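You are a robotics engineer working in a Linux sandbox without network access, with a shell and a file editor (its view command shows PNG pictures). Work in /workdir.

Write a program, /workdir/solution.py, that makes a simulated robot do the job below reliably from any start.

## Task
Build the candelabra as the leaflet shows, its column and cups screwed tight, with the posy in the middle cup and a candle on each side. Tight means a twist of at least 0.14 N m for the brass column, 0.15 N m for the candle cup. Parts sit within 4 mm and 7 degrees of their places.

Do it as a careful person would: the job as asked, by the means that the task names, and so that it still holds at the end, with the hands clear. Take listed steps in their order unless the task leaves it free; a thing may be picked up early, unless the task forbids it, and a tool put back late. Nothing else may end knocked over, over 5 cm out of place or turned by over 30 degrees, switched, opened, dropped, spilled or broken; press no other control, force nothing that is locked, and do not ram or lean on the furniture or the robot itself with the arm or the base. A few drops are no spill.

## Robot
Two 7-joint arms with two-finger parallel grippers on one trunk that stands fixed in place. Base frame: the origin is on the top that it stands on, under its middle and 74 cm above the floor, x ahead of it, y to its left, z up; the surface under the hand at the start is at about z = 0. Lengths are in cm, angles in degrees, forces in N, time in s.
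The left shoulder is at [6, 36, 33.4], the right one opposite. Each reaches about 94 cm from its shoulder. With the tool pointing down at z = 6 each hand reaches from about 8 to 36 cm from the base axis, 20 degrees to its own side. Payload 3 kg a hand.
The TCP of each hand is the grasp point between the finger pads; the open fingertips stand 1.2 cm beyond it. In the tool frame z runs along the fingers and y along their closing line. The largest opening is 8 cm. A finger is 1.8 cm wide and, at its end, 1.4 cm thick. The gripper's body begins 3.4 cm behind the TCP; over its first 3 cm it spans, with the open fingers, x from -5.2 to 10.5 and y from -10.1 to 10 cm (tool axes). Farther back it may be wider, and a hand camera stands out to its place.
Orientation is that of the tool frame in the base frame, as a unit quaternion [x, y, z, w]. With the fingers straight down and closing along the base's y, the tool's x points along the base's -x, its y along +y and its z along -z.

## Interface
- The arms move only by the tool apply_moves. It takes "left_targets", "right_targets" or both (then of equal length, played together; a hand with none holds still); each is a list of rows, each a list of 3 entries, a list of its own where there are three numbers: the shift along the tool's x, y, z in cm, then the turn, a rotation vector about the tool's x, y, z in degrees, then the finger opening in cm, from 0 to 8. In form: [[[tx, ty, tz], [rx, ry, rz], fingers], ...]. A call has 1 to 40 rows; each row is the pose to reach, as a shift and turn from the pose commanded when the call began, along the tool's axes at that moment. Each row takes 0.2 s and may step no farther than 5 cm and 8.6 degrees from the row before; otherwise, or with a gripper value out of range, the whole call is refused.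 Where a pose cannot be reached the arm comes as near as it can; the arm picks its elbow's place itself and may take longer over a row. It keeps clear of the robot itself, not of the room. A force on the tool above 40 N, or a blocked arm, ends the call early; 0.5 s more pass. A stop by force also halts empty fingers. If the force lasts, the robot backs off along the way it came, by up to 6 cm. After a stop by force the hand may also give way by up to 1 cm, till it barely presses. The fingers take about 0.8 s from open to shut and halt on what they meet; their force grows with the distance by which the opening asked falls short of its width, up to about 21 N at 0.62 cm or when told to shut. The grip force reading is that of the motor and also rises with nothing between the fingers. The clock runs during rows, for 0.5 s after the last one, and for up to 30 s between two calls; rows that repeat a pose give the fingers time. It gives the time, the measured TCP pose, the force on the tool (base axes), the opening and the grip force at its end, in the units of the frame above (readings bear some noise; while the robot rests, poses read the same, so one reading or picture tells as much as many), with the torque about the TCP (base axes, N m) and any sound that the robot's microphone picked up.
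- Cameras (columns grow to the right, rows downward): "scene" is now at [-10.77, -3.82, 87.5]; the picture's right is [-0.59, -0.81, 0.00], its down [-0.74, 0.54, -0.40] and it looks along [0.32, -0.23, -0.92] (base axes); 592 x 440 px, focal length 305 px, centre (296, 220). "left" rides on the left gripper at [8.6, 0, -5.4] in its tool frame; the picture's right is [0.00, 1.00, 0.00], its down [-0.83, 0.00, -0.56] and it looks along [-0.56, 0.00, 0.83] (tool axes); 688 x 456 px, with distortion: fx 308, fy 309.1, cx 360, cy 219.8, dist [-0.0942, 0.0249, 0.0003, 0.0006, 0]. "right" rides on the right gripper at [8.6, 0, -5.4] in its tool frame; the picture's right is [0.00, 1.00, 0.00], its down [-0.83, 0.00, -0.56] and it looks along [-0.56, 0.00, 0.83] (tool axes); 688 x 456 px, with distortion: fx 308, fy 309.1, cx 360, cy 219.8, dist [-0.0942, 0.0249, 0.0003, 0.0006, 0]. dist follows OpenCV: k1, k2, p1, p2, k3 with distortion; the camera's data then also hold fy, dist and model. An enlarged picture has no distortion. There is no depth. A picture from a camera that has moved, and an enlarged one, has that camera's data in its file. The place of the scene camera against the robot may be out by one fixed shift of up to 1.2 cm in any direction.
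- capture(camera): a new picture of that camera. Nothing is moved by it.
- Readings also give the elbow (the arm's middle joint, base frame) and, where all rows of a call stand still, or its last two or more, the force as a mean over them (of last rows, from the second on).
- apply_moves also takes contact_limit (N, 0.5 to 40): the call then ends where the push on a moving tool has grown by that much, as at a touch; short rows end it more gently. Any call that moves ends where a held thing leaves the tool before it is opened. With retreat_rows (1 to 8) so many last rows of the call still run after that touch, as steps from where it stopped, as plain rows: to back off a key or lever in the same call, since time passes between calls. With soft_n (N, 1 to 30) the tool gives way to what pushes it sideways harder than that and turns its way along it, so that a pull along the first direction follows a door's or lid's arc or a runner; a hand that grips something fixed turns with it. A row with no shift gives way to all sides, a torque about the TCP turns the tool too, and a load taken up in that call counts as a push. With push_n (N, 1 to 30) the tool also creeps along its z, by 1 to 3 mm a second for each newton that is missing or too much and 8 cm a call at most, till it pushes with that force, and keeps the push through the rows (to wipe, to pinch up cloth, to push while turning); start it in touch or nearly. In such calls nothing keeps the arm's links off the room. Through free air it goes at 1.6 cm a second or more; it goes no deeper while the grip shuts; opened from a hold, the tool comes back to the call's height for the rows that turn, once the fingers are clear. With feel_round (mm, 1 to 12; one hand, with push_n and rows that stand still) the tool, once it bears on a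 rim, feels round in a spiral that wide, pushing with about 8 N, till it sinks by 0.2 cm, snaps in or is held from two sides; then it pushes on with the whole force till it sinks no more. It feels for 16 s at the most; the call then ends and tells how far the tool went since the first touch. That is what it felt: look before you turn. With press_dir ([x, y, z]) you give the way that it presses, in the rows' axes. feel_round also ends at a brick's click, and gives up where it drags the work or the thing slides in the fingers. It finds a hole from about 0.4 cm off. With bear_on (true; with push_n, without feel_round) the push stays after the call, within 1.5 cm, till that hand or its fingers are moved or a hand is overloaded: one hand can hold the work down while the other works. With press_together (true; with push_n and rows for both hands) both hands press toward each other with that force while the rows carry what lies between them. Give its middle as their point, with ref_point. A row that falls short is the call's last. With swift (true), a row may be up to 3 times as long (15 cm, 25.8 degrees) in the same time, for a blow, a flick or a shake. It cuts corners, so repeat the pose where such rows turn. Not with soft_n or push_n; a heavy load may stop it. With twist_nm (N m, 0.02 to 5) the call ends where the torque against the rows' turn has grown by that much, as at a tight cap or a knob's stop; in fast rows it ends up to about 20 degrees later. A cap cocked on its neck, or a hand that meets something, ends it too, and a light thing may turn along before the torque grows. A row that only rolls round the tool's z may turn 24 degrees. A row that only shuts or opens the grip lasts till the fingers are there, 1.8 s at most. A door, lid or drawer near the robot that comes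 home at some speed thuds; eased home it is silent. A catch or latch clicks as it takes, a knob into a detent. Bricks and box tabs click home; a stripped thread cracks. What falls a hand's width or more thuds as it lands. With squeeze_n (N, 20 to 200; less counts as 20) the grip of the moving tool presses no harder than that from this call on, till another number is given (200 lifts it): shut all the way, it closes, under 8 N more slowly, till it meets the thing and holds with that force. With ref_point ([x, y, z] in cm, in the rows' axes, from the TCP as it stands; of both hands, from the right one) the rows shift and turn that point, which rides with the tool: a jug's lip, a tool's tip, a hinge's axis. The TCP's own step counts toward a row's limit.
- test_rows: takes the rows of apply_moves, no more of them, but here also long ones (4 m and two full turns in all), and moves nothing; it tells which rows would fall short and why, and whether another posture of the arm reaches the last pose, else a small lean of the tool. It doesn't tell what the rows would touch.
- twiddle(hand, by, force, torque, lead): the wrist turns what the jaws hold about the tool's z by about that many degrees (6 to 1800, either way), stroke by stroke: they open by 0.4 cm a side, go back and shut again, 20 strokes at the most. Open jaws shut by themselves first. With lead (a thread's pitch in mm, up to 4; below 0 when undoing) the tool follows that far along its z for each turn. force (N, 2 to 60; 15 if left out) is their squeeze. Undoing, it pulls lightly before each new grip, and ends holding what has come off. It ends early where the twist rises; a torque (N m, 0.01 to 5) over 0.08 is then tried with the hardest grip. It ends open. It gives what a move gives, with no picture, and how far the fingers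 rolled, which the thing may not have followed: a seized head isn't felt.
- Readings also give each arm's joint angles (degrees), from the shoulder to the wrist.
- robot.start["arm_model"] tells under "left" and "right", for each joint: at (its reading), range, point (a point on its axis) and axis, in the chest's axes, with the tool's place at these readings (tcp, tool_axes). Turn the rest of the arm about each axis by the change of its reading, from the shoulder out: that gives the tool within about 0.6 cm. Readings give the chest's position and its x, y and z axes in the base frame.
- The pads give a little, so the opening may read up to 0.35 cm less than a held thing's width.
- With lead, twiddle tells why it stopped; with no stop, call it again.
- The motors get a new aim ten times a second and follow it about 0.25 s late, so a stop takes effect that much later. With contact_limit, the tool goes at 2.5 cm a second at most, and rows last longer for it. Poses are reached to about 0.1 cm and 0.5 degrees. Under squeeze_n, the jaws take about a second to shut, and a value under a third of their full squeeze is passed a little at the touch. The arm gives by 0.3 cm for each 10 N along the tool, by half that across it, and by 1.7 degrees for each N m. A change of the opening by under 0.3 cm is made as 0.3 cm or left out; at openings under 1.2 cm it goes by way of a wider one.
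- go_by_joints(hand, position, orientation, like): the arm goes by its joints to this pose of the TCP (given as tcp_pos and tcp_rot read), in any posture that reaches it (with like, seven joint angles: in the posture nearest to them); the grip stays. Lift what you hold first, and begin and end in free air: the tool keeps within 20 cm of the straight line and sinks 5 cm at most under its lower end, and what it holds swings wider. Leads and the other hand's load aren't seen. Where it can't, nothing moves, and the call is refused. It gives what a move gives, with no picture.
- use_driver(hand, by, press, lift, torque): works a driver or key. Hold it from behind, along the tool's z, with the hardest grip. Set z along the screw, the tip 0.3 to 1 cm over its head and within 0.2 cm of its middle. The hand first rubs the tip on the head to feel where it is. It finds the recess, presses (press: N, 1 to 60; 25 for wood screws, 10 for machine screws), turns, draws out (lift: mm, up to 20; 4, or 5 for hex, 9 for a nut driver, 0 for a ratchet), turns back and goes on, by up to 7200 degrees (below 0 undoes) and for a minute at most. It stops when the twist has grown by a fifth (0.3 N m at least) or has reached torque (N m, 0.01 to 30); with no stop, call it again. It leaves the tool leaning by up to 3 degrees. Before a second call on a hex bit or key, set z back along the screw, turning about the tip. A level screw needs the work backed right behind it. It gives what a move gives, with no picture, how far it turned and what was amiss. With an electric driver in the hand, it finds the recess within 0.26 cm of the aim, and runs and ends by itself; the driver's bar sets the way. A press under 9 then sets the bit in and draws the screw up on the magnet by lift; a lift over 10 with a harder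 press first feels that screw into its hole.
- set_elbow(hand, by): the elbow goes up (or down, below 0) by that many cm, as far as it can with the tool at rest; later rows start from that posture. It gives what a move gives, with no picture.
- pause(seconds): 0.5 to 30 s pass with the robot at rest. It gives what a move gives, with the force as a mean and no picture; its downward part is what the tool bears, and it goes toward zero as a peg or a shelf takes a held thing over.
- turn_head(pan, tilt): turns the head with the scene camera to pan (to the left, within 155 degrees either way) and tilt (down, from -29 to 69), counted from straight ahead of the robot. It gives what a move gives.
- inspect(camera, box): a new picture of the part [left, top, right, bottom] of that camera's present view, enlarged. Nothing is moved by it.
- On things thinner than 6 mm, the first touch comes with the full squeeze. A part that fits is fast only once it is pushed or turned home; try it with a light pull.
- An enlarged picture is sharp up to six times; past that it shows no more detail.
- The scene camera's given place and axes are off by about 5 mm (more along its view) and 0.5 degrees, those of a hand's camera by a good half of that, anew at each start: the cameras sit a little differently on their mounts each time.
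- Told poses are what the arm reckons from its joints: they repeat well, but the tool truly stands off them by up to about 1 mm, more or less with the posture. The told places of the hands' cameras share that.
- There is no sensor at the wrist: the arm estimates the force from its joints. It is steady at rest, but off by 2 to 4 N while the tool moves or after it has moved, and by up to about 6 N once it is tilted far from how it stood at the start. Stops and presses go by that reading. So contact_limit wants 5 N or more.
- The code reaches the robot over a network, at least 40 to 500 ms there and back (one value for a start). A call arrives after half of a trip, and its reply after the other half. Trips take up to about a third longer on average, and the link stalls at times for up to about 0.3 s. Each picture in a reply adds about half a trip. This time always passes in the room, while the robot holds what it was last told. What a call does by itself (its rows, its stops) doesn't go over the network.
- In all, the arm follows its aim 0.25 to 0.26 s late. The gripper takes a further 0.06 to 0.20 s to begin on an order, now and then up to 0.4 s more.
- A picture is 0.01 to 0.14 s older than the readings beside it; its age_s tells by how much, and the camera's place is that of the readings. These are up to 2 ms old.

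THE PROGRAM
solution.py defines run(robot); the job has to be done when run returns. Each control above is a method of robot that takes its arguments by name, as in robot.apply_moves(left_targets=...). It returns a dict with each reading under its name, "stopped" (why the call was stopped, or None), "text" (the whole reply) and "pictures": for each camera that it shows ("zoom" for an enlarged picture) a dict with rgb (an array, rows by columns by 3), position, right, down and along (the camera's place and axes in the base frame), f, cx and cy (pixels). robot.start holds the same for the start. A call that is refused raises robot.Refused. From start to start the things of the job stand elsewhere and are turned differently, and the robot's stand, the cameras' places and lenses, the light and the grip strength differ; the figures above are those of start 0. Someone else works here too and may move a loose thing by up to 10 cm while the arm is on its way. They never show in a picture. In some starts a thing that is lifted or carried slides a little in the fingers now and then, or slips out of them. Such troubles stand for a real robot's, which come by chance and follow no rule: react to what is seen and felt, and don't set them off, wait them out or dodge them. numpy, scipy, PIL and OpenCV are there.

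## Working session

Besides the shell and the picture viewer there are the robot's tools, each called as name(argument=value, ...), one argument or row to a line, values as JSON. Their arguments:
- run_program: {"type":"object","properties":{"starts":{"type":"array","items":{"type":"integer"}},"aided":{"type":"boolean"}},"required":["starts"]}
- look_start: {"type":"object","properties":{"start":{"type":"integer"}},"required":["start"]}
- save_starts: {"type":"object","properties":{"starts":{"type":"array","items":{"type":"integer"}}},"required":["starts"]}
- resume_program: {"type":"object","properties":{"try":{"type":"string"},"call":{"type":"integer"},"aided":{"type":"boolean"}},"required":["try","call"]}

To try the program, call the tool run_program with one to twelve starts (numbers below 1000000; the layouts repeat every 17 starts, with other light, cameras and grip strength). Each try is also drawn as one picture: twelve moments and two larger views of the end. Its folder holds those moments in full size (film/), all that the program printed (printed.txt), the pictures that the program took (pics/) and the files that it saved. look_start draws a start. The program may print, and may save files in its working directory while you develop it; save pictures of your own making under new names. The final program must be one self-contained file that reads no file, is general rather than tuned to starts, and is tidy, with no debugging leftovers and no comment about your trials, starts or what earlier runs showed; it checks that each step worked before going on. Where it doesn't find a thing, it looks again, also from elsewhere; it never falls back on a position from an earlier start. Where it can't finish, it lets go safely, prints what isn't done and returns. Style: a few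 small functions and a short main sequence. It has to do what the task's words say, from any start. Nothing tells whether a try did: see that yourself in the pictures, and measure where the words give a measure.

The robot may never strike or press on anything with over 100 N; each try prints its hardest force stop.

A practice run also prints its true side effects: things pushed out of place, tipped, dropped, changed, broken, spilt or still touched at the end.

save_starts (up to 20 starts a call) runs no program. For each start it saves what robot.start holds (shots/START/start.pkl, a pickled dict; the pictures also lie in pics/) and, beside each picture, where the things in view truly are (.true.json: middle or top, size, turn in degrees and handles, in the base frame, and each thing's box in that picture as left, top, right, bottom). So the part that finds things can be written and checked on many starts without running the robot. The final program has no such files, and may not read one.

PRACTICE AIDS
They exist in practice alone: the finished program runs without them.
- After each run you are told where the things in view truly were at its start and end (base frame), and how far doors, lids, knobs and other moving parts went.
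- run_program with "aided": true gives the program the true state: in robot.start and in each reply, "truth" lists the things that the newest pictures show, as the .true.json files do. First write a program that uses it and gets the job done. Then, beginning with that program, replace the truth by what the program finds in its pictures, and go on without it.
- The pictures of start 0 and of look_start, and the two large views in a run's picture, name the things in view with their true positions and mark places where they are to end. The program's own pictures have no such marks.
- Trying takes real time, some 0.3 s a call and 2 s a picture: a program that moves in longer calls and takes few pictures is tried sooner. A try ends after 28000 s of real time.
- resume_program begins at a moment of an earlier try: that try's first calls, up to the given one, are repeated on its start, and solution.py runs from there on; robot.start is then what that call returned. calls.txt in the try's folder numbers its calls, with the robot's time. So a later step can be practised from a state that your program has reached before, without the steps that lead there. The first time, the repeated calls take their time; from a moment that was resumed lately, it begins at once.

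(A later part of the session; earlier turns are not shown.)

```bash
cd /workdir; cat src/k_work.py src/z_main.py dev/hooks.py
```

```text
# ---------------------------------------------------------------- handling the parts

SUPPORTS = {COLUMN: FOOT, BRANCH: COLUMN, DISH: SEAT_TOP, CUP: DISH, CANDLE: CUP, POSY: CUP}
TIPS = {COLUMN: BOSS, CUP: STUD}  # what a screwed part is aimed at
RUNS = {COLUMN: 0.53, CUP: 0.4}  # how far their threads run
TURNS = {COLUMN: 1335, CUP: 1350}  # how many degrees they run freely after the first stroke
NIP = 20
PRESSES = {COLUMN: 0.35, CUP: 0.03}  # pressed down, the foot holds still against the column's twist


def around(thing, margin):
    return np.vstack([thing.cloud + margin, thing.cloud - margin])


def about(pose, degrees):
    """A turn about the upright line through the pose's origin."""
    return shift(*pose[:3, 3]) @ turn('z', degrees) @ shift(*-pose[:3, 3])


def play_of(thing, wider):
    """How far a part of the candelabra may be out: the branch is loose in the column, and so is all that it bears."""
    return [0.3 * wider] * 2 + ([0.3, 2, 2, 0] if thing.middle[2] > LEVELS[BRANCH] else [0.15, 0.3, 0.3, 0])


def sight(arm, thing):
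    """The pose of a part of the candelabra from a close picture, or else from a wider one."""
    for wider in (1, 2.5):
        picture = arm.picture(around(thing, 1.2 * wider))
        pose, quality = search(thing.shape, thing.pose, [picture], play_of(thing, wider))
        share = colour_share(Thing(thing.shape, pose), [picture])
        trace('sight', thing.shape, thing.pose, pose, quality, share, [picture])
        if quality > 0.35 and share > 0.4:
            return pose
    raise Failed(f'the {thing.shape.name} is not in its place')


def travel(scene, arm, q):
    """Bring the arm to the posture, once the other one has made room; it may have to make room for that first."""
    obstacles, spot = scene.obstacles(), arm.chain.frames(q)[2][:3, 3]
    try:
        rest(arm.other, obstacles, spot)
    except Failed:
        rest(arm, obstacles)
        rest(arm.other, obstacles, spot)
    go(arm, q, obstacles)


def ease_to(arm, pose):
    """Go gently to the pose; tells whether the tool got there."""
    arm.line(pose, pace=0.5, contact_limit=9)
    return arm.is_at(pose, 0.3)


def look_again(arm, thing):
    """The pose of a loose thing, from close by. It may stand on another level, or lie the other way round."""
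    picture, dip = arm.picture(around(thing, 1.5)), 1.5 * (thing.shape is POSY)
    lying, spread = 45 < thing.tilt < 135, [0.3, 0.3, 0.06, dip, dip, 3]
    levels = [0.0] + [z for z in (-0.8, 0.8) if thing.shape in (DISH, CUP) and thing.cloud[:, 2].min() + z > -0.3]
    twins = [shift(z=z) @ about(shift(*thing.middle), way) @ thing.pose for z in levels for way in [0, 180][:1 + lying]]
    fits = [search(thing.shape, pose, [picture], spread) for pose in twins]
    pose, quality = max(fits, key=lambda fit: fit[1] + 0.05 * (fit is fits[0]))
    share = colour_share(Thing(thing.shape, pose), [picture])
    trace('look', thing.shape, thing.pose, pose, quality, share, [picture])
    if quality < 0.35 or share < 0.5:
        raise Failed(f'the {thing.shape.name} is not where it was seen')
    return pose


def take(scene, move):
    """Take the move's thing; tells whether it lay near enough to where the plan had it."""
    arm, thing, plan = move.arm, move.thing, move.take
    travel(scene, arm, plan.joints[2])
    arm.grip(plan.opening)
    before, thing.close = thing.pose, False
    thing.pose, thing.close = look_again(arm, thing), True
    poses = thing.pose @ inv(before) @ plan.poses
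    if norm(between(plan.poses[0], poses[0])[3:]) > 15 or Space(arm, scene.obstacles()).hand_ease(poses).min() < 0:
        return False
    arm.line(poses[2])
    if ease_to(arm, poses[0]):
        arm.grip(0, squeeze_n=200)
    trace('gap', arm.gap, move.grip.width)
    if not -0.8 < arm.gap - move.grip.width < 0.5:
        arm.grip(plan.opening)
        arm.line(poses[2])
        thing.close = False
        raise Failed(f'the {thing.shape.name} could not be gripped')
    arm.load, scene.held = Thing(thing.shape, inv(move.grip.pose)), move
    scene.loose.remove(thing)
    if arm.line(poses[3], pace=0.7):
        raise Failed(f'the {thing.shape.name} could not be lifted')
    return True


def shove(scene, move):
    """Push the move's thing along the top."""
    arm, thing, plan = move.arm, move.thing, move.take
    travel(scene, arm, plan.joints[3])
    before, thing.pose = thing.middle, look_again(arm, thing)
    end, start, _, above = shift(*thing.middle - before) @ plan.poses
    arm.grip(0)
    if ease_to(arm, start):
        arm.line(end, pace=0.25, contact_limit=10)
        thing.pose = move.outcome.pose
        arm.line(start, pace=1.0)
    arm.line(above)
    arm.grip(4)


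def see_load(arm):
    """Measure how the load sits in the fingers. The farther it seems to have slid, the better that has to show."""
    held, spread = Thing(arm.load.shape, arm.pose @ arm.load.pose), [0.25, 0.02, 0.25, 0.5, 3, 0.5]
    slides = [0, -0.8, -1.6, -2.4, 0.8] if held.shape in (COLUMN, CANDLE, POSY) else [0]
    picture = arm.picture(np.vstack([around(held, 1.0), held.cloud - max(slides) * 3 * UP]), past_load=False)
    if arm.gap < 0.8:
        raise Failed(f'the {held.shape.name} was lost')
    fits = [(refine if slide else search)(held.shape, held.pose @ shift(z=slide), [picture], spread, arm.pose)
            for slide in slides]
    slid = [norm(Thing(held.shape, pose).middle - held.middle) for pose, _ in fits]
    best = np.argmax([quality - 0.02 * far for (_, quality), far in zip(fits, slid)])
    trace('load', held.shape, held.pose, *fits[best], arm.gap, [picture])
    if fits[best][1] > 0.4 + 0.22 * min(slid[best], 1.2):
        arm.load.pose = inv(arm.pose) @ fits[best][0]


def best_view(scene, arm, pose, thing):
    """The tool's pose, near the given one, from which the thing shows best past the fingers and their load."""
    steps = lattice(np.arange(-8, 9, 4.0), np.arange(-8, 9, 4.0))
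    poses, space = shift(*steps.T) @ pose, Space(arm, scene.obstacles(), margin=0.3)
    q, miss = arm.chain.follow(np.tile(arm.joints, (len(poses), 1)), poses)
    view = arm.view(arm.lens, pose, arm.load)
    top = thing.cloud[thing.cloud[:, 2] > thing.cloud[:, 2].max() - 2]
    shown = view.shows(view.project(top - np.insert(steps, 2, 0, axis=1)[:, None]), 25).mean(1)
    halfway = space.hand_ease(shift(*steps.T / 2) @ pose)
    free = (np.minimum(space.ease(q), halfway) >= 1) & (miss < 0.1) | (norm(steps) == 0)
    return poses[np.argmax(np.where(free, shown.clip(0, 0.7) - 0.02 * norm(steps), -1))]


def hover(arm, place):
    """The tool's pose that has the load over the place."""
    return shift(z=RISE + ENTRIES[arm.load.shape]) @ place @ inv(arm.load.pose)


def find_place(scene, move):
    """Look, with the part in hand, at what it goes on; gives the pose that the part is to have there."""
    arm, (shape, x) = move.arm, move.step
    place = move.leave.poses[0] @ inv(move.grip.pose)
    if shape is FOOT:
        return place
    support = scene.place((SUPPORTS[shape], x))
    for wider in (1, 2.5, 1):
        pictures = []
        for roll in sorted({ROLLS.get(shape, 0), -ROLLS.get(shape, 0)}):
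            arm.line(best_view(scene, arm, hover(arm, place @ turn('z', roll)), support))
            pictures.append(arm.picture(around(support, 1.4 * wider)))
        pose, quality = search(support.shape, support.pose, pictures, play_of(support, wider))
        trace('support', support.shape, support.pose, pose, quality, 0, pictures)
        if quality > 0.58 and wider == 1:
            break
        if quality > 0.45 and wider > 1:
            support.pose = pose
    if quality < 0.42:
        raise Failed(f'the {support.shape.name} is not where it was seen')
    if shape in TIPS:
        before = pose  # DEV
        pose, quality = refine(TIPS[shape], pose, pictures, [0.07, 0.07, 0.04, 0, 0, 0], reach=0.25)
        trace('tip', (pose - before)[:3, 3], quality)
    top = (pose @ shift(z=TIPS.get(shape, support.shape).height))[:3, 3]
    scene.note(x, top)
    return shift(*top - ENTRIES[shape] * UP - place[:3, 3]) @ place


def lower(arm, place, entry, level):
    """Lower the load to a little under the level above its place; gives how far short of the level it stopped."""
    goal = shift(z=level) @ place @ inv(arm.load.pose)
    clear = entry - level + 0.5
    arm.line(shift(z=max(clear, arm.pose[2, 3] - goal[2, 3] - 1)) @ goal, pace=1.5)
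    arm.line(shift(z=clear) @ goal, pace=1.0)
    for _ in range(2):
        arm.line(shift(z=-0.15 if level else -0.3 - 0.2 * entry) @ goal, pace=0.1, contact_limit=6)
        short = arm.measured[2, 3] - goal[2, 3]
        trace('lowered', short, arm.reading('wrist_force'), arm.rig.now['stopped'])
        if short < 0.1:
            break
    return short


def feel_in(arm, place):
    """Feel round for the hole and push the load home; gives how high above the place it ends."""
    arm.play([np.zeros(6)] * 2, push_n=9, feel_round=4, press_dir=(-arm.aim[2, :3]).tolist())
    trace('felt', (arm.measured @ arm.load.pose - place)[:3, 3], arm.rig.now['stopped'])
    return (arm.measured @ arm.load.pose - place)[2, 3]


def slip_on(arm, place):
    """Put the load over its stud or into its socket; tells whether it went home."""
    entry = ENTRIES[arm.load.shape]
    short = lower(arm, place, entry, 0.0)
    if short > 0.35 and entry == PEG:
        short = feel_in(arm, place)
    return short < 0.35


def start_thread(arm, place):
    """Set the load on its stud with a first stroke; tells whether the stud is in it."""
    shape, shares = arm.load.shape, np.linspace(0, 1, 13)[1:]
    run, roll = RUNS[shape], ROLLS[shape]
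    if lower(arm, place @ turn('z', roll), ENTRIES[shape], run) > 0.6:
        return False
    arm.through([shift(z=-0.06 * t) @ about(place, -2 * roll * t) @ arm.aim for t in shares])
    seat = shift(z=LEVELS[shape] - LEVELS[SUPPORTS[shape]])
    try:
        home = sight(arm, Thing(SUPPORTS[shape], place @ inv(seat))) @ seat
    except Failed:
        home = place
    offset = (inv(home) @ arm.pose @ arm.load.pose)[:3, 3]
    trace('on stud', offset, (arm.pose @ arm.load.pose - place)[:3, 3])
    if offset[2] < (run + ENTRIES[shape]) / 2 + 0.03 and norm(offset[:2]) < 0.35:
        return True
    arm.through([about(place, 2 * roll * t) @ arm.aim for t in shares])
    return False


def stroke(arm, grip, part, degrees, **options):
    """Grip the part, turn it clockwise and let go; gives how far it turned and the twist that it took."""
    start = part.pose @ grip.pose
    back = between(arm.aim, start)
    roll = back * [0, 0, 0, 0, 0, 1]
    arm.play([*np.linspace(0, roll, 2 + int(abs(back[5]) / 23.5))[1:], (roll + back) / 2, back])
    arm.grip(0, squeeze_n=28)
    shares = (0.1, 0.3, 0.55, 0.8, 0.95, 1)
    arm.play([(0, 0, PRESSES[part.shape] * min(5 * t, 1), 0, 0, degrees * t) for t in shares], **options)
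    turned, wound = between(start, arm.measured)[5], arm.reading('ft_torque')[2]
    force = arm.reading('wrist_force')  # DEV
    arm.grip(grip.width + 0.8)
    trace('stroke', round(turned, 1), 'twist', wound - arm.reading('ft_torque')[2], 'F', force - arm.reading('wrist_force'),
          part.pose[:3, 3], round(part.tilt, 1))
    return turned, wound - arm.reading('ft_torque')[2]


def screw(scene, arm, grip, part):
    """Run the part down in long strokes and nip it up in short ones; tells whether it got tight.

    The squeeze is such that the fingers slip at a twist somewhat over the one asked. Single readings of the twist are
    noisy, so they are summed. In the nips the fingers close across the branch, which keeps it from swinging away.
    """
    roll, run, total, felt = ROLLS[part.shape], TURNS[part.shape], 0.0, 0.0
    across = (bearing((inv(part.pose) @ scene.site)[:3, 0]) + roll + 90) % 180 - 90 - roll
    nip = turn('z', np.clip(across + NIP / 2, NIP - 2 * roll, 0))
    for _ in range(42):
        if run - total < NIP or felt > 0.12:
            turned, twist = stroke(arm, grip, Thing(part.shape, part.pose @ nip), NIP)
        else:
            turned, twist = stroke(arm, grip, part, min(2 * roll, run - total))
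        total, felt = total + turned, max(felt + twist - 0.07, 0)
        if felt > 0.4 and total > 0.8 * run:
            return True
        part.pose = sight(arm, part)
    return False


def release(scene, arm, opening):
    arm.grip(opening)
    arm.load = scene.held = None


def let_go(scene, arm, opening):
    """Open the fingers and draw them back."""
    release(scene, arm, opening)
    arm.line(arm.aim @ shift(z=-HOVER), pace=1.5)


def put_down(scene, move):
    """Put the load on the bare top."""
    arm, shape = move.arm, move.thing.shape
    travel(scene, arm, move.leave.joints[3])
    see_load(arm)
    if lower(arm, shift(z=-0.3) @ move.leave.poses[0] @ inv(move.grip.pose), 0.0, 0.0) > 0.8:
        arm.line(move.leave.poses[3])
        raise Failed(f'the {shape.name} could not be put down')
    let_go(scene, arm, move.leave.opening)
    scene.loose.append(move.outcome)


def steady(scene, arm, cup, plan):
    """Put the fingers loosely round an outer cup, so that the branch can't turn."""
    travel(scene, arm, plan.joints[2])
    arm.grip(plan.opening)
    poses = shift(*Thing(CUP, sight(arm, cup)).middle - cup.middle) @ plan.poses
    arm.line(poses[2])
    if not ease_to(arm, poses[0]):
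        arm.line(poses[2])
        raise Failed('the branch could not be steadied')
    arm.grip(3.15)


def set_on(scene, move):
    """Bring the load to its place, in up to three attempts; gives the place."""
    arm, shape = move.arm, move.step[0]
    see_load(arm)
    for _ in range(3):
        place = find_place(scene, move)
        see_load(arm)
        if (start_thread if shape in RUNS else slip_on)(arm, place):
            return place
        arm.line(shift(z=ENTRIES[shape] + 1) @ arm.aim, pace=0.5)
        arm.line(hover(arm, place))
    raise Failed(f'the {shape.name} does not go into its place')


def fit(scene, move):
    """Make the load a part of the candelabra."""
    arm, step = move.arm, move.step
    if move.leave.steadying:
        steady(scene, arm.other, *move.leave.steadying)
        go(arm, move.leave.joints[3], scene.obstacles())
    else:
        travel(scene, arm, move.leave.joints[3])
    part = Thing(step[0], set_on(scene, move))
    if part.shape in RUNS:
        release(scene, arm, move.grip.width + 0.8)
        part.pose = shift(z=RUNS[part.shape] / 2) @ part.pose @ turn('z', ROLLS[part.shape])
        part.pose = sight(arm, part)
        scene.slack += (step,)
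    scene.built = [*scene.built, step]
    if part.shape in RUNS and screw(scene, arm, move.grip, part):
        scene.slack = scene.slack[:-1]
    let_go(scene, arm, move.leave.opening)
    scene.note(step[1], sight(arm, part)[:3, 3])
    if move.leave.steadying:
        rest(arm, scene.obstacles())
        let_go(scene, arm.other, move.leave.opening)


def carry_out(scene, move):
    trace('move', move)
    if not move.grip:
        shove(scene, move)
    elif scene.held or take(scene, move):
        (fit if move.step else put_down)(scene, move)


# ---------------------------------------------------------------- the job

def wake(rig):
    """Raise the hands, calibrate their cameras and bring the arms to rest."""
    for arm in rig.arms:
        arm.line(shift(z=max(42 - arm.aim[2, 3], 0)) @ arm.aim)
        arm.calibrate()
    for arm in sorted(rig.arms, key=lambda arm: arm.side * arm.aim[1, 3]):
        rest(arm, UNSEEN)


def withdraw(scene):
    """Forget a load that is no longer in the fingers, and bring both arms to rest."""
    for arm in sorted(scene.rig.arms, key=lambda arm: arm.aim[2, 3]):
        if arm.load and arm.gap < 0.8:
            arm.load = scene.held = None
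        if not arm.load:
            arm.grip(max(arm.gap, 4))
        if scene.clutter is not None:
            rest(arm, scene.obstacles())


def take_stock(scene, setbacks):
    """Look over the top. As long as nothing is built on the foot, its site is chosen anew if it has moved."""
    before = scene.site
    withdraw(scene)
    survey(scene, 50 - 3 * (setbacks % 3))
    if len(scene.built) == 1 and norm(before[:3, 3] - scene.site[:3, 3]) > 2:
        scene.loose, scene.built = [*scene.loose, scene.place(STEPS[0])], []
    if not scene.built and not (scene.held and scene.held.thing.shape is FOOT):
        choose_site(scene)


def build(scene, known=False):
    """Plan and make one move after another; after each setback and at the end, look over the top anew."""
    setbacks = 0
    for _ in range(45):
        move, built = None, len(scene.built)
        try:
            if not known or not scene.due:
                take_stock(scene, setbacks)
            if not scene.due:
                return
            known = True
            checkpoint(scene)  # DEV
            move = next_move(scene)
            carry_out(scene, move)
        except Failed as why:
            print('Setback:', why)
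            setbacks, known = setbacks + 1, False
            scene.misses += ((move.arm, move.grip),) if move else ()
        if len(scene.built) > built:
            scene.misses = ()
        if setbacks > MOST:
            return


def finish(scene):
    """Put down what is still in a hand, bring the arms to rest and tell what is not done."""
    try:
        if scene.held and scene.held.arm.gap > 0.8:
            carry_out(scene, lay_aside(scene))
        withdraw(scene)
    except Failed as why:
        print('The hands could not be cleared:', why)
    faults = [f'a {shape.name} is not in place' for shape, _ in scene.due]
    faults += [f'a {shape.name} was not felt to get tight' for shape, _ in scene.slack]
    print('Not done: ' + '; '.join(faults) if faults else 'The candelabra is built.')


def run(robot):
    scene = Scene(Rig(robot))
    wake(scene.rig)
    build(scene)
    finish(scene)
# development hooks; pasted after the sources in dev/core.py
import pickle as _pk, time as _time
np.set_printoptions(precision=2,suppress=True,linewidth=170)
MOST=5
import builtins as _b,os as _os
def print(*w,**k):
    if __name__=='core': return _b.print(*w,**k)
    with open('trace.txt','a') as f: _b.print(*w,file=f)
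    if w and str(w[0]).startswith(('Setback','Not done','The ')): _b.print(' '.join(map(str,w))[:90])
_S=dict(t=0,n=0,rig=None,truth=None,cp=0)
def log_call(control,arguments,reply):
    _S['t']=reply.get('t',_S['t']); _S['n']+=1
    if reply.get('truth') is not None and control in('capture','inspect'): _S['truth']=reply['truth']
    for l in reply['text'].split('\n'):
        if 'sound' in l or 'heard' in l or 'short' in l: print('      >>',control,l[:200])
_N={'foot':'candelabra foot','branch':'candelabra branch','seat':'candelabra branch','dish':'drip dish','candle':'short dinner candle','posy':'taped posy','column':'brass column','cup':'candle cup'}
def _draw(pic,shape,pose):
    im=pic.rgb[...,::-1].astype(np.uint8).copy(); im[pic.covered>0]=im[pic.covered>0]*.6
    p,n=edges_of(shape,pose,pic)
    for u in pic.project(p): cv2.circle(im,tuple(int(v) for v in u*16),20,(255,0,255),-1,cv2.LINE_AA,4)
    return im
def _g(g): return 'lean %.0f z%.1f'%(np.degrees(np.arctan2(g.pose[2,0],-g.pose[2,2])),g.pads[2,3])
def trace(*w):
    head='[%5.0f]'%_S['t']
    if len(w)==7 and isinstance(w[1],Shape):
        tag,shape,before,pose,q,extra,pics=w
        th=Thing(shape,pose); d=th.middle-Thing(shape,before).middle
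        tr=[np.array(t['centre']) for t in _S['truth'] or [] if t['name']==_N.get(shape.name) and shape.name!='seat']
        e=min((th.middle-c for c in tr),key=norm) if tr else None
        name='f%04d_%s_%s.jpg'%(_S['t'],tag,shape.name)
        quiet=tag=='sight' and q>.5 and _S.get('last')=='stroke'
        if quiet: return
        cv2.imwrite(name,np.hstack([_draw(p,shape,pose) for p in pics]))
        print(head,' ',tag,shape.name,th.middle,'moved',d,'%.1fdeg'%angle(before[:3,2],pose[:3,2]),'q %.2f x %.2f'%(q,extra),'' if e is None else 'err %s'%e)
    elif w[0]=='move':
        _S['last']='move'; m=w[1]; print(head,'MOVE',m.thing.shape.name,m.thing.middle.round(1),m.arm.name,_g(m.grip) if m.grip else 'SHOVE','->',m.step[1] if m.step else '' if not m.grip else ('station',m.leave.poses[0][:3,3].round(1)),'cost %.1f'%m.cost,'cpu %.0f'%_time.process_time())
    else: _S['last']=w[0]; print(head,' ',*[round(float(x),2) if isinstance(x,float) else x for x in w])
_SH={s.name:s for s in KIT+STANDS}
def checkpoint(scene):
    if scene.clutter is None or scene.held: return
    f=lambda L:[(t.shape.name,t.pose) for t in L]
    _pk.dump(dict(t=_S['t'],clutter=scene.clutter,stands=f(scene.stands),loose=f(scene.loose),built=[STEPS.index(s) for s in scene.built],site=scene.site,
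        arms=[(a.mount,a.cast,a.aim,a.opening,{k:v for k,v in a.lens.items()}) for a in scene.rig.arms]),open('state_%07.1f.pkl'%_S['t'],'wb'))
def restored(robot,path):
    d=_pk.load(open(path,'rb')); robot.start.setdefault('pictures',{})
    for n,a in zip(('left','right'),d['arms']): robot.start['pictures'].setdefault(n,a[4])
    rig=Rig(robot)
    for a,s in zip(rig.arms,d['arms']): a.mount,a.cast,a.aim,a.opening,a.lens=s
    f=lambda L:[Thing(_SH[n],p) for n,p in L]
    return Scene(rig,d['clutter'],f(d['stands']),f(d['loose']),[STEPS[i] for i in d['built']],d['site'])
def dump_survey(pictures):
    _pk.dump([dict(rgb=cv2.imencode('.png',p.rgb.astype(np.uint8))[1],covered=np.packbits(p.covered>0),pose=p.pose,f=p.focal,c=p.middle,dist=p.dist,
        cast=(np.log(cv2.GaussianBlur(p.rgb,(0,0),.6)[0,0]+6)@[1,-1,0]-p.red[0,0],np.log(cv2.GaussianBlur(p.rgb,(0,0),.6)[0,0]+6)@[0,1,-1]-p.yellow[0,0])) for p in pictures],open('survey_%04d.pkl'%_S['t'],'wb'))
def load_survey(path):
    out=[]
    for d in _pk.load(open(path,'rb')):
        p=Picture(dict(rgb=cv2.imdecode(d['rgb'],1),f=d['f'][0],fy=d['f'][1],cx=d['c'][0],cy=d['c'][1],dist=d['dist']),d['pose'],d['cast'])
        p.covered=np.unpackbits(d['covered'])[:p.covered.size].reshape(p.covered.shape); out.append(p)
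    return out
_trace=trace
def trace(*w):
    _trace(*[x.split(';')[0].replace('stopped in ','').replace('the force on the tool changed by as much as was asked','touch')[:140] if isinstance(x,str) else x for x in w])
Shape.__repr__=lambda s:s.name
```

```bash
cd /workdir; cat src/d_see.py
```

```text
# ---------------------------------------------------------------- pictures

def ramp(v, low, high):
    return np.clip((v - low) / (high - low), 0, 1)


class Picture:
    """A picture with its camera's pose and lens; covered marks what the robot itself hides."""

    def __init__(self, data, pose, cast=(0.0, 0.0)):
        self.pose, self.rgb = pose, np.asarray(data['rgb'], np.float32)
        self.focal = np.array([data['f'], data.get('fy', data['f'])])
        self.middle = np.array([data['cx'], data['cy']])
        self.dist = np.array(data.get('dist', np.zeros(5)), float)
        self.size = np.array(self.rgb.shape[1::-1])
        self.covered = np.zeros(self.rgb.shape[:2], np.uint8)
        log = np.log(cv2.GaussianBlur(self.rgb, (0, 0), 0.6) + 6)
        self.red, self.yellow = log[..., 0] - log[..., 1] - cast[0], log[..., 1] - log[..., 2] - cast[1]

    def likeness(self, colour):
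        """From 0 to 1: how much each pixel has the colour."""
        a, b = self.red, self.yellow
        if colour == 'brass':
            return ramp(b - 1.5 * a, 0.08, 0.25) * ramp(a, -0.06, 0.02)
        if colour == 'tape':
            return ramp(-a, 0.08, 0.16) * ramp(b, 0.1, 0.3)
        if colour == 'wax':
            return ramp(a - 0.5 * b, 0.2, 0.32) * ramp(b - 0.4 * a, -0.05, 0.08)
        if colour == 'wood':
            bare = ramp(a + b, 0.3, 0.45) * ramp(-abs(b - 1.5 * a + 0.02), -0.15, -0.09)
            return np.minimum(bare + 0.7 * self.likeness('brass') + 0.7 * self.likeness('wax'), 1)
        if colour == 'flower':
            others = self.likeness('table') + self.likeness('wood') + self.likeness('brass') + self.likeness('wax')
            return cv2.morphologyEx(1 - np.minimum(others, 1), cv2.MORPH_OPEN, np.ones((3, 3)))
        return ramp(-a - b, 0.1, 0.18) * ramp(-a, -0.08, 0)

    def depth(self, points):
        return (points - self.pose[:3, 3]) @ self.pose[:3, 2]

    def project(self, points):
        p = (points - self.pose[:3, 3]) @ self.pose[:3, :3]
        xy = p[..., :2] / np.maximum(p[..., 2:], 0.5)
        r = np.minimum((xy * xy).sum(-1, keepdims=True), 3.0)
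        k1, k2, p1, p2 = self.dist[:4]
        xy = xy * (1 + k1 * r + k2 * r * r + 2 * (xy @ [p2, p1])[..., None].clip(-0.01, 0.01)) + r * [p2, p1]
        return xy * self.focal + self.middle

    def ray(self, pixels):
        K = np.array([[self.focal[0], 0, self.middle[0]], [0, self.focal[1], self.middle[1]], [0, 0, 1]])
        xy = cv2.undistortPoints(np.array(pixels, float).reshape(-1, 1, 2), K, self.dist)[:, 0]
        return np.column_stack([xy, np.ones(len(xy))]) @ self.pose[:3, :3].T

    def on_level(self, pixels, z):
        rays = self.ray(pixels)
        return self.pose[:3, 3] + rays * ((z - self.pose[2, 3]) / np.minimum(rays[:, 2], -0.02))[:, None]

    def shows(self, pixels, border=2):
        inside = ((pixels >= border) & (pixels < self.size - border - 1)).all(-1)
        return inside & (lookup(self.covered, pixels) == 0)

    def paint(self, pieces, mask=None):
        mask = np.zeros_like(self.covered) if mask is None else mask
        for piece in pieces:
            hull = cv2.convexHull(np.round(self.project(piece).clip(-2e4, 2e4) * 16).astype(np.int32))
            cv2.fillConvexPoly(mask, hull, 1, shift=4)
        return mask


def lookup(image, pixels):
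    u = np.round(pixels).astype(int)
    return image[u[..., 1].clip(0, image.shape[0] - 1), u[..., 0].clip(0, image.shape[1] - 1)]


def sample(image, pixels):
    u = pixels.astype(np.float32)
    return cv2.remap(image, u[..., 0], u[..., 1], cv2.INTER_LINEAR, borderMode=cv2.BORDER_REPLICATE)


def edges_of(shape, pose, picture):
    """Points of the shape's outline and of its facing rings, with their normals in the picture."""
    pieces = [carry(pose, piece) for piece in shape.pieces]
    mask = picture.paint(pieces)
    step = min(0.15, np.ptp(shape.body[:, 0]) / 20) * picture.focal[0] / picture.depth(pose[:3, 3]) + 1
    points, normals = [], []

    def walk(loop):
        d = np.diff(picture.project(loop), axis=0)
        length = np.r_[0, np.cumsum(norm(d) + 1e-6)]
        s = np.arange(step / 2, length[-1], step)
        k = np.searchsorted(length, s) - 1
        t = ((s - length[k]) / (length[k + 1] - length[k]))[:, None]
        return loop[k] * (1 - t) + loop[k + 1] * t, unit(d[k, ::-1] * [1, -1])

    for piece in pieces:
        hull = cv2.convexHull(picture.project(piece).astype(np.float32), returnPoints=False)[:, 0]
        p, n = walk(piece[np.append(hull, hull[0])])
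        outside = lookup(mask, picture.project(p) + 2.5 * n) == 0
        points.append(p[outside])
        normals.append(n[outside])
    eye = carry(inv(pose), picture.pose[None, :3, 3])[0]
    for x, radius, z, facing in shape.rings:
        if unit(eye - (x, 0, z))[2] * facing > 0.2:
            loop = carry(pose, circle(radius, z) + (x, 0, 0))
            p, n = walk(np.vstack([loop, loop[:1]]))
            points.append(p)
            normals.append(n)
    points, normals = np.vstack(points), np.vstack(normals)
    u, blooms = picture.project(points), picture.paint([carry(pose, piece * [1.2, 1.2, 1]) for piece in shape.blooms])
    seen = picture.shows(u, 4) & (lookup(blooms, u) == 0)
    return points[seen], normals[seen]


def edge_strength(picture, pixels, normals, offsets):
    """How sharply the colour changes across each edge point, at the offsets (pixels) along its normal."""
    lines = pixels[:, None] + offsets[..., None] * normals[:, None]
    along = normals[:, None, ::-1] * [1, -1]
    across = 0.8 * normals[:, None]
    change = sum(sample(picture.rgb, lines + t * along + across) - sample(picture.rgb, lines + t * along - across)
                 for t in (-1.5, 0, 1.5)) / 3
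    return norm(change) / (sample(picture.rgb, lines).mean(-1) + 40)


def align(views, spread, reach):
    """The change of some parameters that lays model edges on picture edges, and the share of them that fit.

    views: (picture, pixels, normals, pixels per cm, d(offset along the normal) / d(parameter)).
    spread: how far each parameter may be out. reach: how far (cm) the edges are searched.
    """
    t = np.linspace(-reach, reach, 81)
    strength = np.vstack([edge_strength(picture, u, n, scale[:, None] * t) for picture, u, n, scale, _ in views])
    J = np.vstack([slope / scale[:, None] for _, _, _, scale, slope in views]) * spread
    pixel = 1 / np.concatenate([view[3] for view in views])
    rows, worth = np.arange(len(J)), strength / (strength + 0.15)
    worth = worth - worth.mean(1, keepdims=True)
    x, random = np.zeros(len(spread)), np.random.default_rng(0)
    for width in (1.0, 0.5, 0.25, 0.12):
        smooth = ndimage.gaussian_filter1d(worth, 2.5 * width, axis=1)
        tries = np.vstack([x, x + width * random.uniform(-2, 2, (500, len(x)))])
        score = smooth[rows, np.round((tries @ J.T / reach + 1) * 40).astype(int).clip(0, 80)].mean(1)
        x = tries[np.argmax(score - 0.002 * (tries ** 2).sum(1))]
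    for width in (3.0, 2.0, 1.5):
        gate = width * np.maximum(pixel, 0.015)
        k = np.argmax(strength * np.exp(-0.5 * ((t - (J @ x)[:, None]) / gate[:, None]) ** 2), axis=1).clip(3, 77)
        for _ in range(2):
            k = k + np.argmax(strength[rows[:, None], k[:, None] + [-1, 0, 1]], axis=1) - 1
        a, b, c = strength[rows[:, None], k[:, None] + [-1, 0, 1]].T
        found = t[k] + (t[1] - t[0]) * (0.5 * (a - c) / np.minimum(a - 2 * b + c, -1e-6)).clip(-1, 1)
        for _ in range(3):
            weight = ramp(b, 0.04, 0.25) / (1 + (2 * (found - J @ x) / gate) ** 2) ** 2 / (2 * gate) ** 2
            x = np.linalg.solve((J.T * weight) @ J + np.eye(len(x)), (J.T * weight) @ found)
    return x * spread, np.mean((abs(found - J @ x) < gate) & (b > 0.08))


def linearise(picture, points, normals, moved, count):
    """One entry of align's views; moved(x) gives the points after the parameters changed by x."""
    u = picture.project(points)
    slope = [((picture.project(moved(0.01 * e)) - u) * normals).sum(1) / 0.01 for e in np.eye(count)]
    return picture, u, normals, picture.focal[0] / picture.depth(points), np.column_stack(slope)


def refine(shape, pose, pictures, spread, axes=np.eye(4), reach=0.9):
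    """Fit the shape's pose to the pictures' edges. spread: likely error along and about the given axes."""
    quality = 0.0
    for share in (1.0, 0.4):
        views = []
        for picture in pictures:
            points, normals = edges_of(shape, pose, picture)
            if len(points) > 15:
                views.append(linearise(picture, points, normals, lambda x: carry(jog(shape, pose, axes, x), points), 6))
        if not views:
            return pose, 0.0
        x, quality = align(views, share * np.array(spread, float), share * reach)
        pose = jog(shape, pose, axes, x) @ pose
    return pose, quality


def jog(shape, pose, axes, x):
    """The motion for a nudge along and about the given axes, laid through the shape's middle."""
    pivot = axes.copy()
    pivot[:3, 3] = (pose @ shift(z=shape.body[:, 2].mean()))[:3, 3]
    return pivot @ nudge(x) @ inv(pivot)


def search(shape, pose, pictures, spread, axes=np.eye(4)):
    """Like refine, but while the fit is poor it is tried again from poses round about."""
    best = refine(shape, pose, pictures, spread, axes)
    for _ in range(24):
        if best[1] < 0.62:
            start = jog(shape, pose, axes, RANDOM.uniform(-1, 1, 6) * spread * [4, 4, 3, 2, 3, 3]) @ pose
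            best = max(best, refine(shape, start, pictures, spread, axes), key=lambda fit: fit[1])
    return best


MOUNT = shift(8.6, 0, -5.4) @ turn('y', -34.2) @ turn('z', 90)


def finger_pieces(gap):
    """Convex pieces, in the tool frame, that cover the fingers."""
    def slab(z, x, inner, outer, s):
        return [(a, s * (gap / 2 + y), z) for a in (-x, x) for y in (inner, outer)]
    return [np.array(slab(*a, s) + slab(*b, s)) for s in (-1, 1) for a, b in (
        ((1.3, 0.98, -0.1, 1.5), (-0.7, 0.98, -0.1, 1.6)), ((-0.5, 1.0, 0.7, 1.7), (-3.6, 1.2, 0.5, 2.8)))]


def pad_edges(gap):
    """Lines in the tool frame where the dark finger pads end: (point, direction along the line)."""
    t = np.linspace(0, 1, 14)[:, None]
    lines = [((0.88, 0.93, -0.5), (0.88, 0.93, 0.8)), ((-0.7, 0.81, -0.59), (0.7, 0.81, -0.59)),
             ((0.88, 0.15, 0.95), (0.88, 0.8, 0.95)), ((-0.88, 0.15, -0.59), (-0.88, 0.7, -0.59))]
    ends = np.array([(np.array(line) + (0, gap / 2, 0)) * (1, s, 1) for line in lines for s in (-1, 1)])
    return np.vstack([a + t * (b - a) for a, b in ends]), np.repeat(ends[:, 1] - ends[:, 0], len(t), axis=0)


def true_mount(pictures, gap):
    """Where a hand camera really sits in the tool frame, from its pictures of the finger pads."""
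    points, directions = pad_edges(gap)
    dark = np.array([(x, s * (gap / 2 + y), z) for s in (-1, 1) for y in (0.15, 0.7)
                     for x, z in ((0.88, 0.7), (0.88, 0.1), (0.6, -0.59), (-0.5, -0.59))])
    light = np.array([(x, s * (gap / 2 + y), z) for s in (-1, 1) for x, y, z in (
        (0.88, 1.15, 0.7), (0.88, 1.15, 0.1), (0.88, 1.15, -0.5), (0.5, 1.0, -0.8), (-0.5, 1.0, -0.8))])
    steps = np.array(list(itertools.product(*[np.arange(-r, r, 0.06) for r in (0.9, 0.9, 1.4)])))
    first = pictures[0]
    first.pose = MOUNT
    grey, moves = np.log(first.rgb.mean(2) + 10), steps[:, None] @ MOUNT[:3, :3].T
    score = sum(sign * lookup(grey, first.project(p - moves)).mean(1) for sign, p in ((1, light), (-1, dark)))
    mount, quality = MOUNT @ shift(*steps[np.argmax(score - 0.01 * norm(steps))]), 0.0
    for reach in (0.3, 0.1):
        views = []
        for picture in pictures:
            picture.pose = mount
            u = picture.project(points)
            seen = picture.shows(u)
            normals = unit((picture.project(points + 0.01 * directions) - u)[:, ::-1] * [1, -1])
            views.append(linearise(picture, points[seen], normals[seen],
                                   lambda x: carry(mount @ inv(nudge(x)) @ inv(mount), points[seen]), 6))
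        x, quality = align(views, np.array([reach / 3] * 3 + [0.25] * 3), reach)
        mount = mount @ nudge(x)
    return mount, quality
```

```bash
cd /workdir; ls runs | tail -15; cat dev/near.py; ls runs/037_start14 | head -20; grep -n "body\|itself" runs/037_start*/trace.txt | cut -c1-260 | head -40
```

```text
036_start25
036_start3
036_start6
036_start7
036_start9
037_start0
037_start1
037_start13
037_start14
037_start16
037_start2
037_start3
037_start4
037_start7
037_start9
from mock import *
import core,re
sc=scene_for(7)
def nearest(name,q,qo,gap=4.0,top=3):
    a=sc.rig.arms[name=='right']; sc.rig.now[a.other.name+'_finger_gap']=8.
    T=a.chain.frames(q)[2]; H=hand_balls(gap)
    M=np.vstack([a.chain.balls(q),carry(T,H[:,:3])]); R=np.r_[Chain.RADII,H[:,3]]; nm=['L%d'%i for i in range(14)]+['H%d'%i for i in range(len(H))]
    out=[]
    for tag,B,sel in (('mast',MAST,slice(0,None)),('ped',PEDESTAL,slice(0,None)),('oth',arm_balls(a.other,qo),slice(0,None)),('base',base_balls(a),slice(9,None)),('sh',np.column_stack([M[:4],R[:4]]),slice(9,None))):
        d=norm(M[sel,None]-B[None,:,:3])-R[sel,None]-B[:,3]; i,j=np.unravel_index(d.argmin(),d.shape)
        out.append((d[i,j],'%s-%s%d %.1f at %s'%(nm[sel][i],tag,j,d[i,j],M[sel][i].round())))
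    return '; '.join(x[1] for x in sorted(out)[:top])
if __name__=='__main__':
  seen=set()
  for f in sorted(glob.glob('/workdir/runs/%s*/trace.txt'%sys.argv[1])):
    L=open(f).read().split('\n')
    for k,l in enumerate(L):
        m=re.search(r'refused (\w+) \[(.*?)\] \[(.*?)\] \[(.*?)\]',l)
        if m and m.group(3) not in seen:
            seen.add(m.group(3)); q0,q,qo=[np.array(x.split(),float) for x in m.groups()[1:]]
            print(f.split('/')[3],l[:7],m.group(1),q0,q,'\n     from:',nearest(m.group(1),q0,qo,top=2),'\n     to:',nearest(m.group(1),q,qo,top=2),'\n    ',L[k+1][:170] if '>>' in L[k+1] else '')
calls.txt
f0124_look_foot.jpg
f0247_look_foot.jpg
f0268_load_foot.jpg
f0277_sight_foot.jpg
f0305_look_column.jpg
f0326_look_column.jpg
f0447_look_column.jpg
f0569_look_column.jpg
f0591_look_column.jpg
f0717_look_column.jpg
f0750_look_column.jpg
f0865_look_column.jpg
film
film.png
pics
printed.txt
solution.py
state_00080.8.pkl
state_00202.3.pkl
runs/037_start14/trace.txt:21:      >> apply_moves right hand out of reach, approached as far as the arm can: row 13 (row 13: the arm would meet the robot's body; short by 0.3 cm and 0.0 degrees)
runs/037_start14/trace.txt:27:      >> apply_moves left hand out of reach, approached as far as the arm can: row 13 (row 13: the arm would meet the robot's body; short by 0.7 cm and 0.0 degrees)
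runs/037_start14/trace.txt:35:      >> apply_moves right hand out of reach, approached as far as the arm can: row 12 (row 12: the arm would meet the robot's body; short by 0.4 cm and 0.0 degrees)
runs/037_start14/trace.txt:43:      >> apply_moves left hand out of reach, approached as far as the arm can: row 13 (row 13: the arm would meet the robot's body; short by 0.5 cm and 0.0 degrees)
runs/037_start14/trace.txt:49:      >> apply_moves right hand out of reach, approached as far as the arm can: row 12 (row 12: the arm would meet the robot's body; short by 0.7 cm and 0.0 degrees)
runs/037_start7/trace.txt:185:      >> apply_moves left hand out of reach, approached as far as the arm can: row 3 (row 3: the arm would meet the robot's body; short by 2.5 cm and 0.0 degrees)
runs/037_start7/trace.txt:188:      >> apply_moves left hand out of reach, approached as far as the arm can: row 1 (row 1: the arm would meet the robot's body; short by 1.2 cm and 0.0 degrees)
runs/037_start7/trace.txt:191:      >> apply_moves left hand out of reach, approached as far as the arm can: row 1 (row 1: the arm would meet the robot's body; short by 1.2 cm and 0.0 degrees)
runs/037_start7/trace.txt:194:      >> apply_moves left hand out of reach, approached as far as the arm can: row 1 (row 1: the arm would meet the robot's body; short by 1.2 cm and 0.0 degrees)
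runs/037_start7/trace.txt:197:      >> apply_moves left hand out of reach, approached as far as the arm can: row 1 (row 1: the arm would meet the robot's body; short by 1.2 cm and 0.0 degrees)
```

```bash
cd /workdir; head -c 1500 runs/037_start14/calls.txt; nproc; free -g
```

```text
1 1.5 s apply_moves
2 1.8 s capture
3 2.4 s inspect
4 2.9 s inspect
5 5.3 s apply_moves
6 5.6 s capture
7 6.1 s inspect
8 6.6 s inspect
9 9.0 s go_by_joints
10 11.0 s go_by_joints
11 13.8 s go_by_joints
12 16.9 s go_by_joints
13 19.0 s go_by_joints
14 21.1 s go_by_joints
15 23.2 s go_by_joints
16 24.2 s apply_moves
17 25.2 s apply_moves
18 28.0 s go_by_joints
19 30.6 s go_by_joints
20 33.2 s go_by_joints
21 33.5 s capture
22 36.4 s go_by_joints
23 38.9 s go_by_joints
24 41.5 s go_by_joints
25 41.8 s capture
26 43.7 s go_by_joints
27 45.3 s go_by_joints
28 45.6 s capture
29 47.8 s go_by_joints
30 48.2 s capture
31 50.3 s go_by_joints
32 50.6 s capture
33 53.0 s go_by_joints
34 55.1 s go_by_joints
35 58.0 s go_by_joints
36 60.1 s go_by_joints
37 62.8 s go_by_joints
38 63.2 s capture
39 66.8 s go_by_joints
40 69.3 s go_by_joints
41 71.9 s go_by_joints
42 72.2 s capture
43 74.2 s go_by_joints
44 75.8 s go_by_joints
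45 76.1 s capture
46 78.3 s go_by_joints
47 78.6 s capture
48 80.8 s go_by_joints
49 81.1 s capture
50 113.2 s go_by_joints
51 115.2 s go_by_joints
52 117.4 s go_by_joints
53 120.3 s go_by_joints
54 123.2 s go_by_joints
55 124.6 s apply_moves
56 124.9 s inspect
57 127.7 s apply_moves
58 130.4 s go_by_joints
59 132.1 s go_by_joints
60 134.4 s go_by_joints
61 137.4 s go_by_joints
62 139.6 s go_by_joints
63 140.6 s apply_moves
64 142.7 s go_by_joints
65 144.7 s go_by_joints
66 146.7 s go_by_joints
67 149.5 s go_by_joints
68 152.1 s go_by_joints
69 154.7 s go_by_joints
70 2
               total        used        free      shared  buff/cache   available
Mem:               3           0           3           0           0           3
Swap:              0           0           0
```

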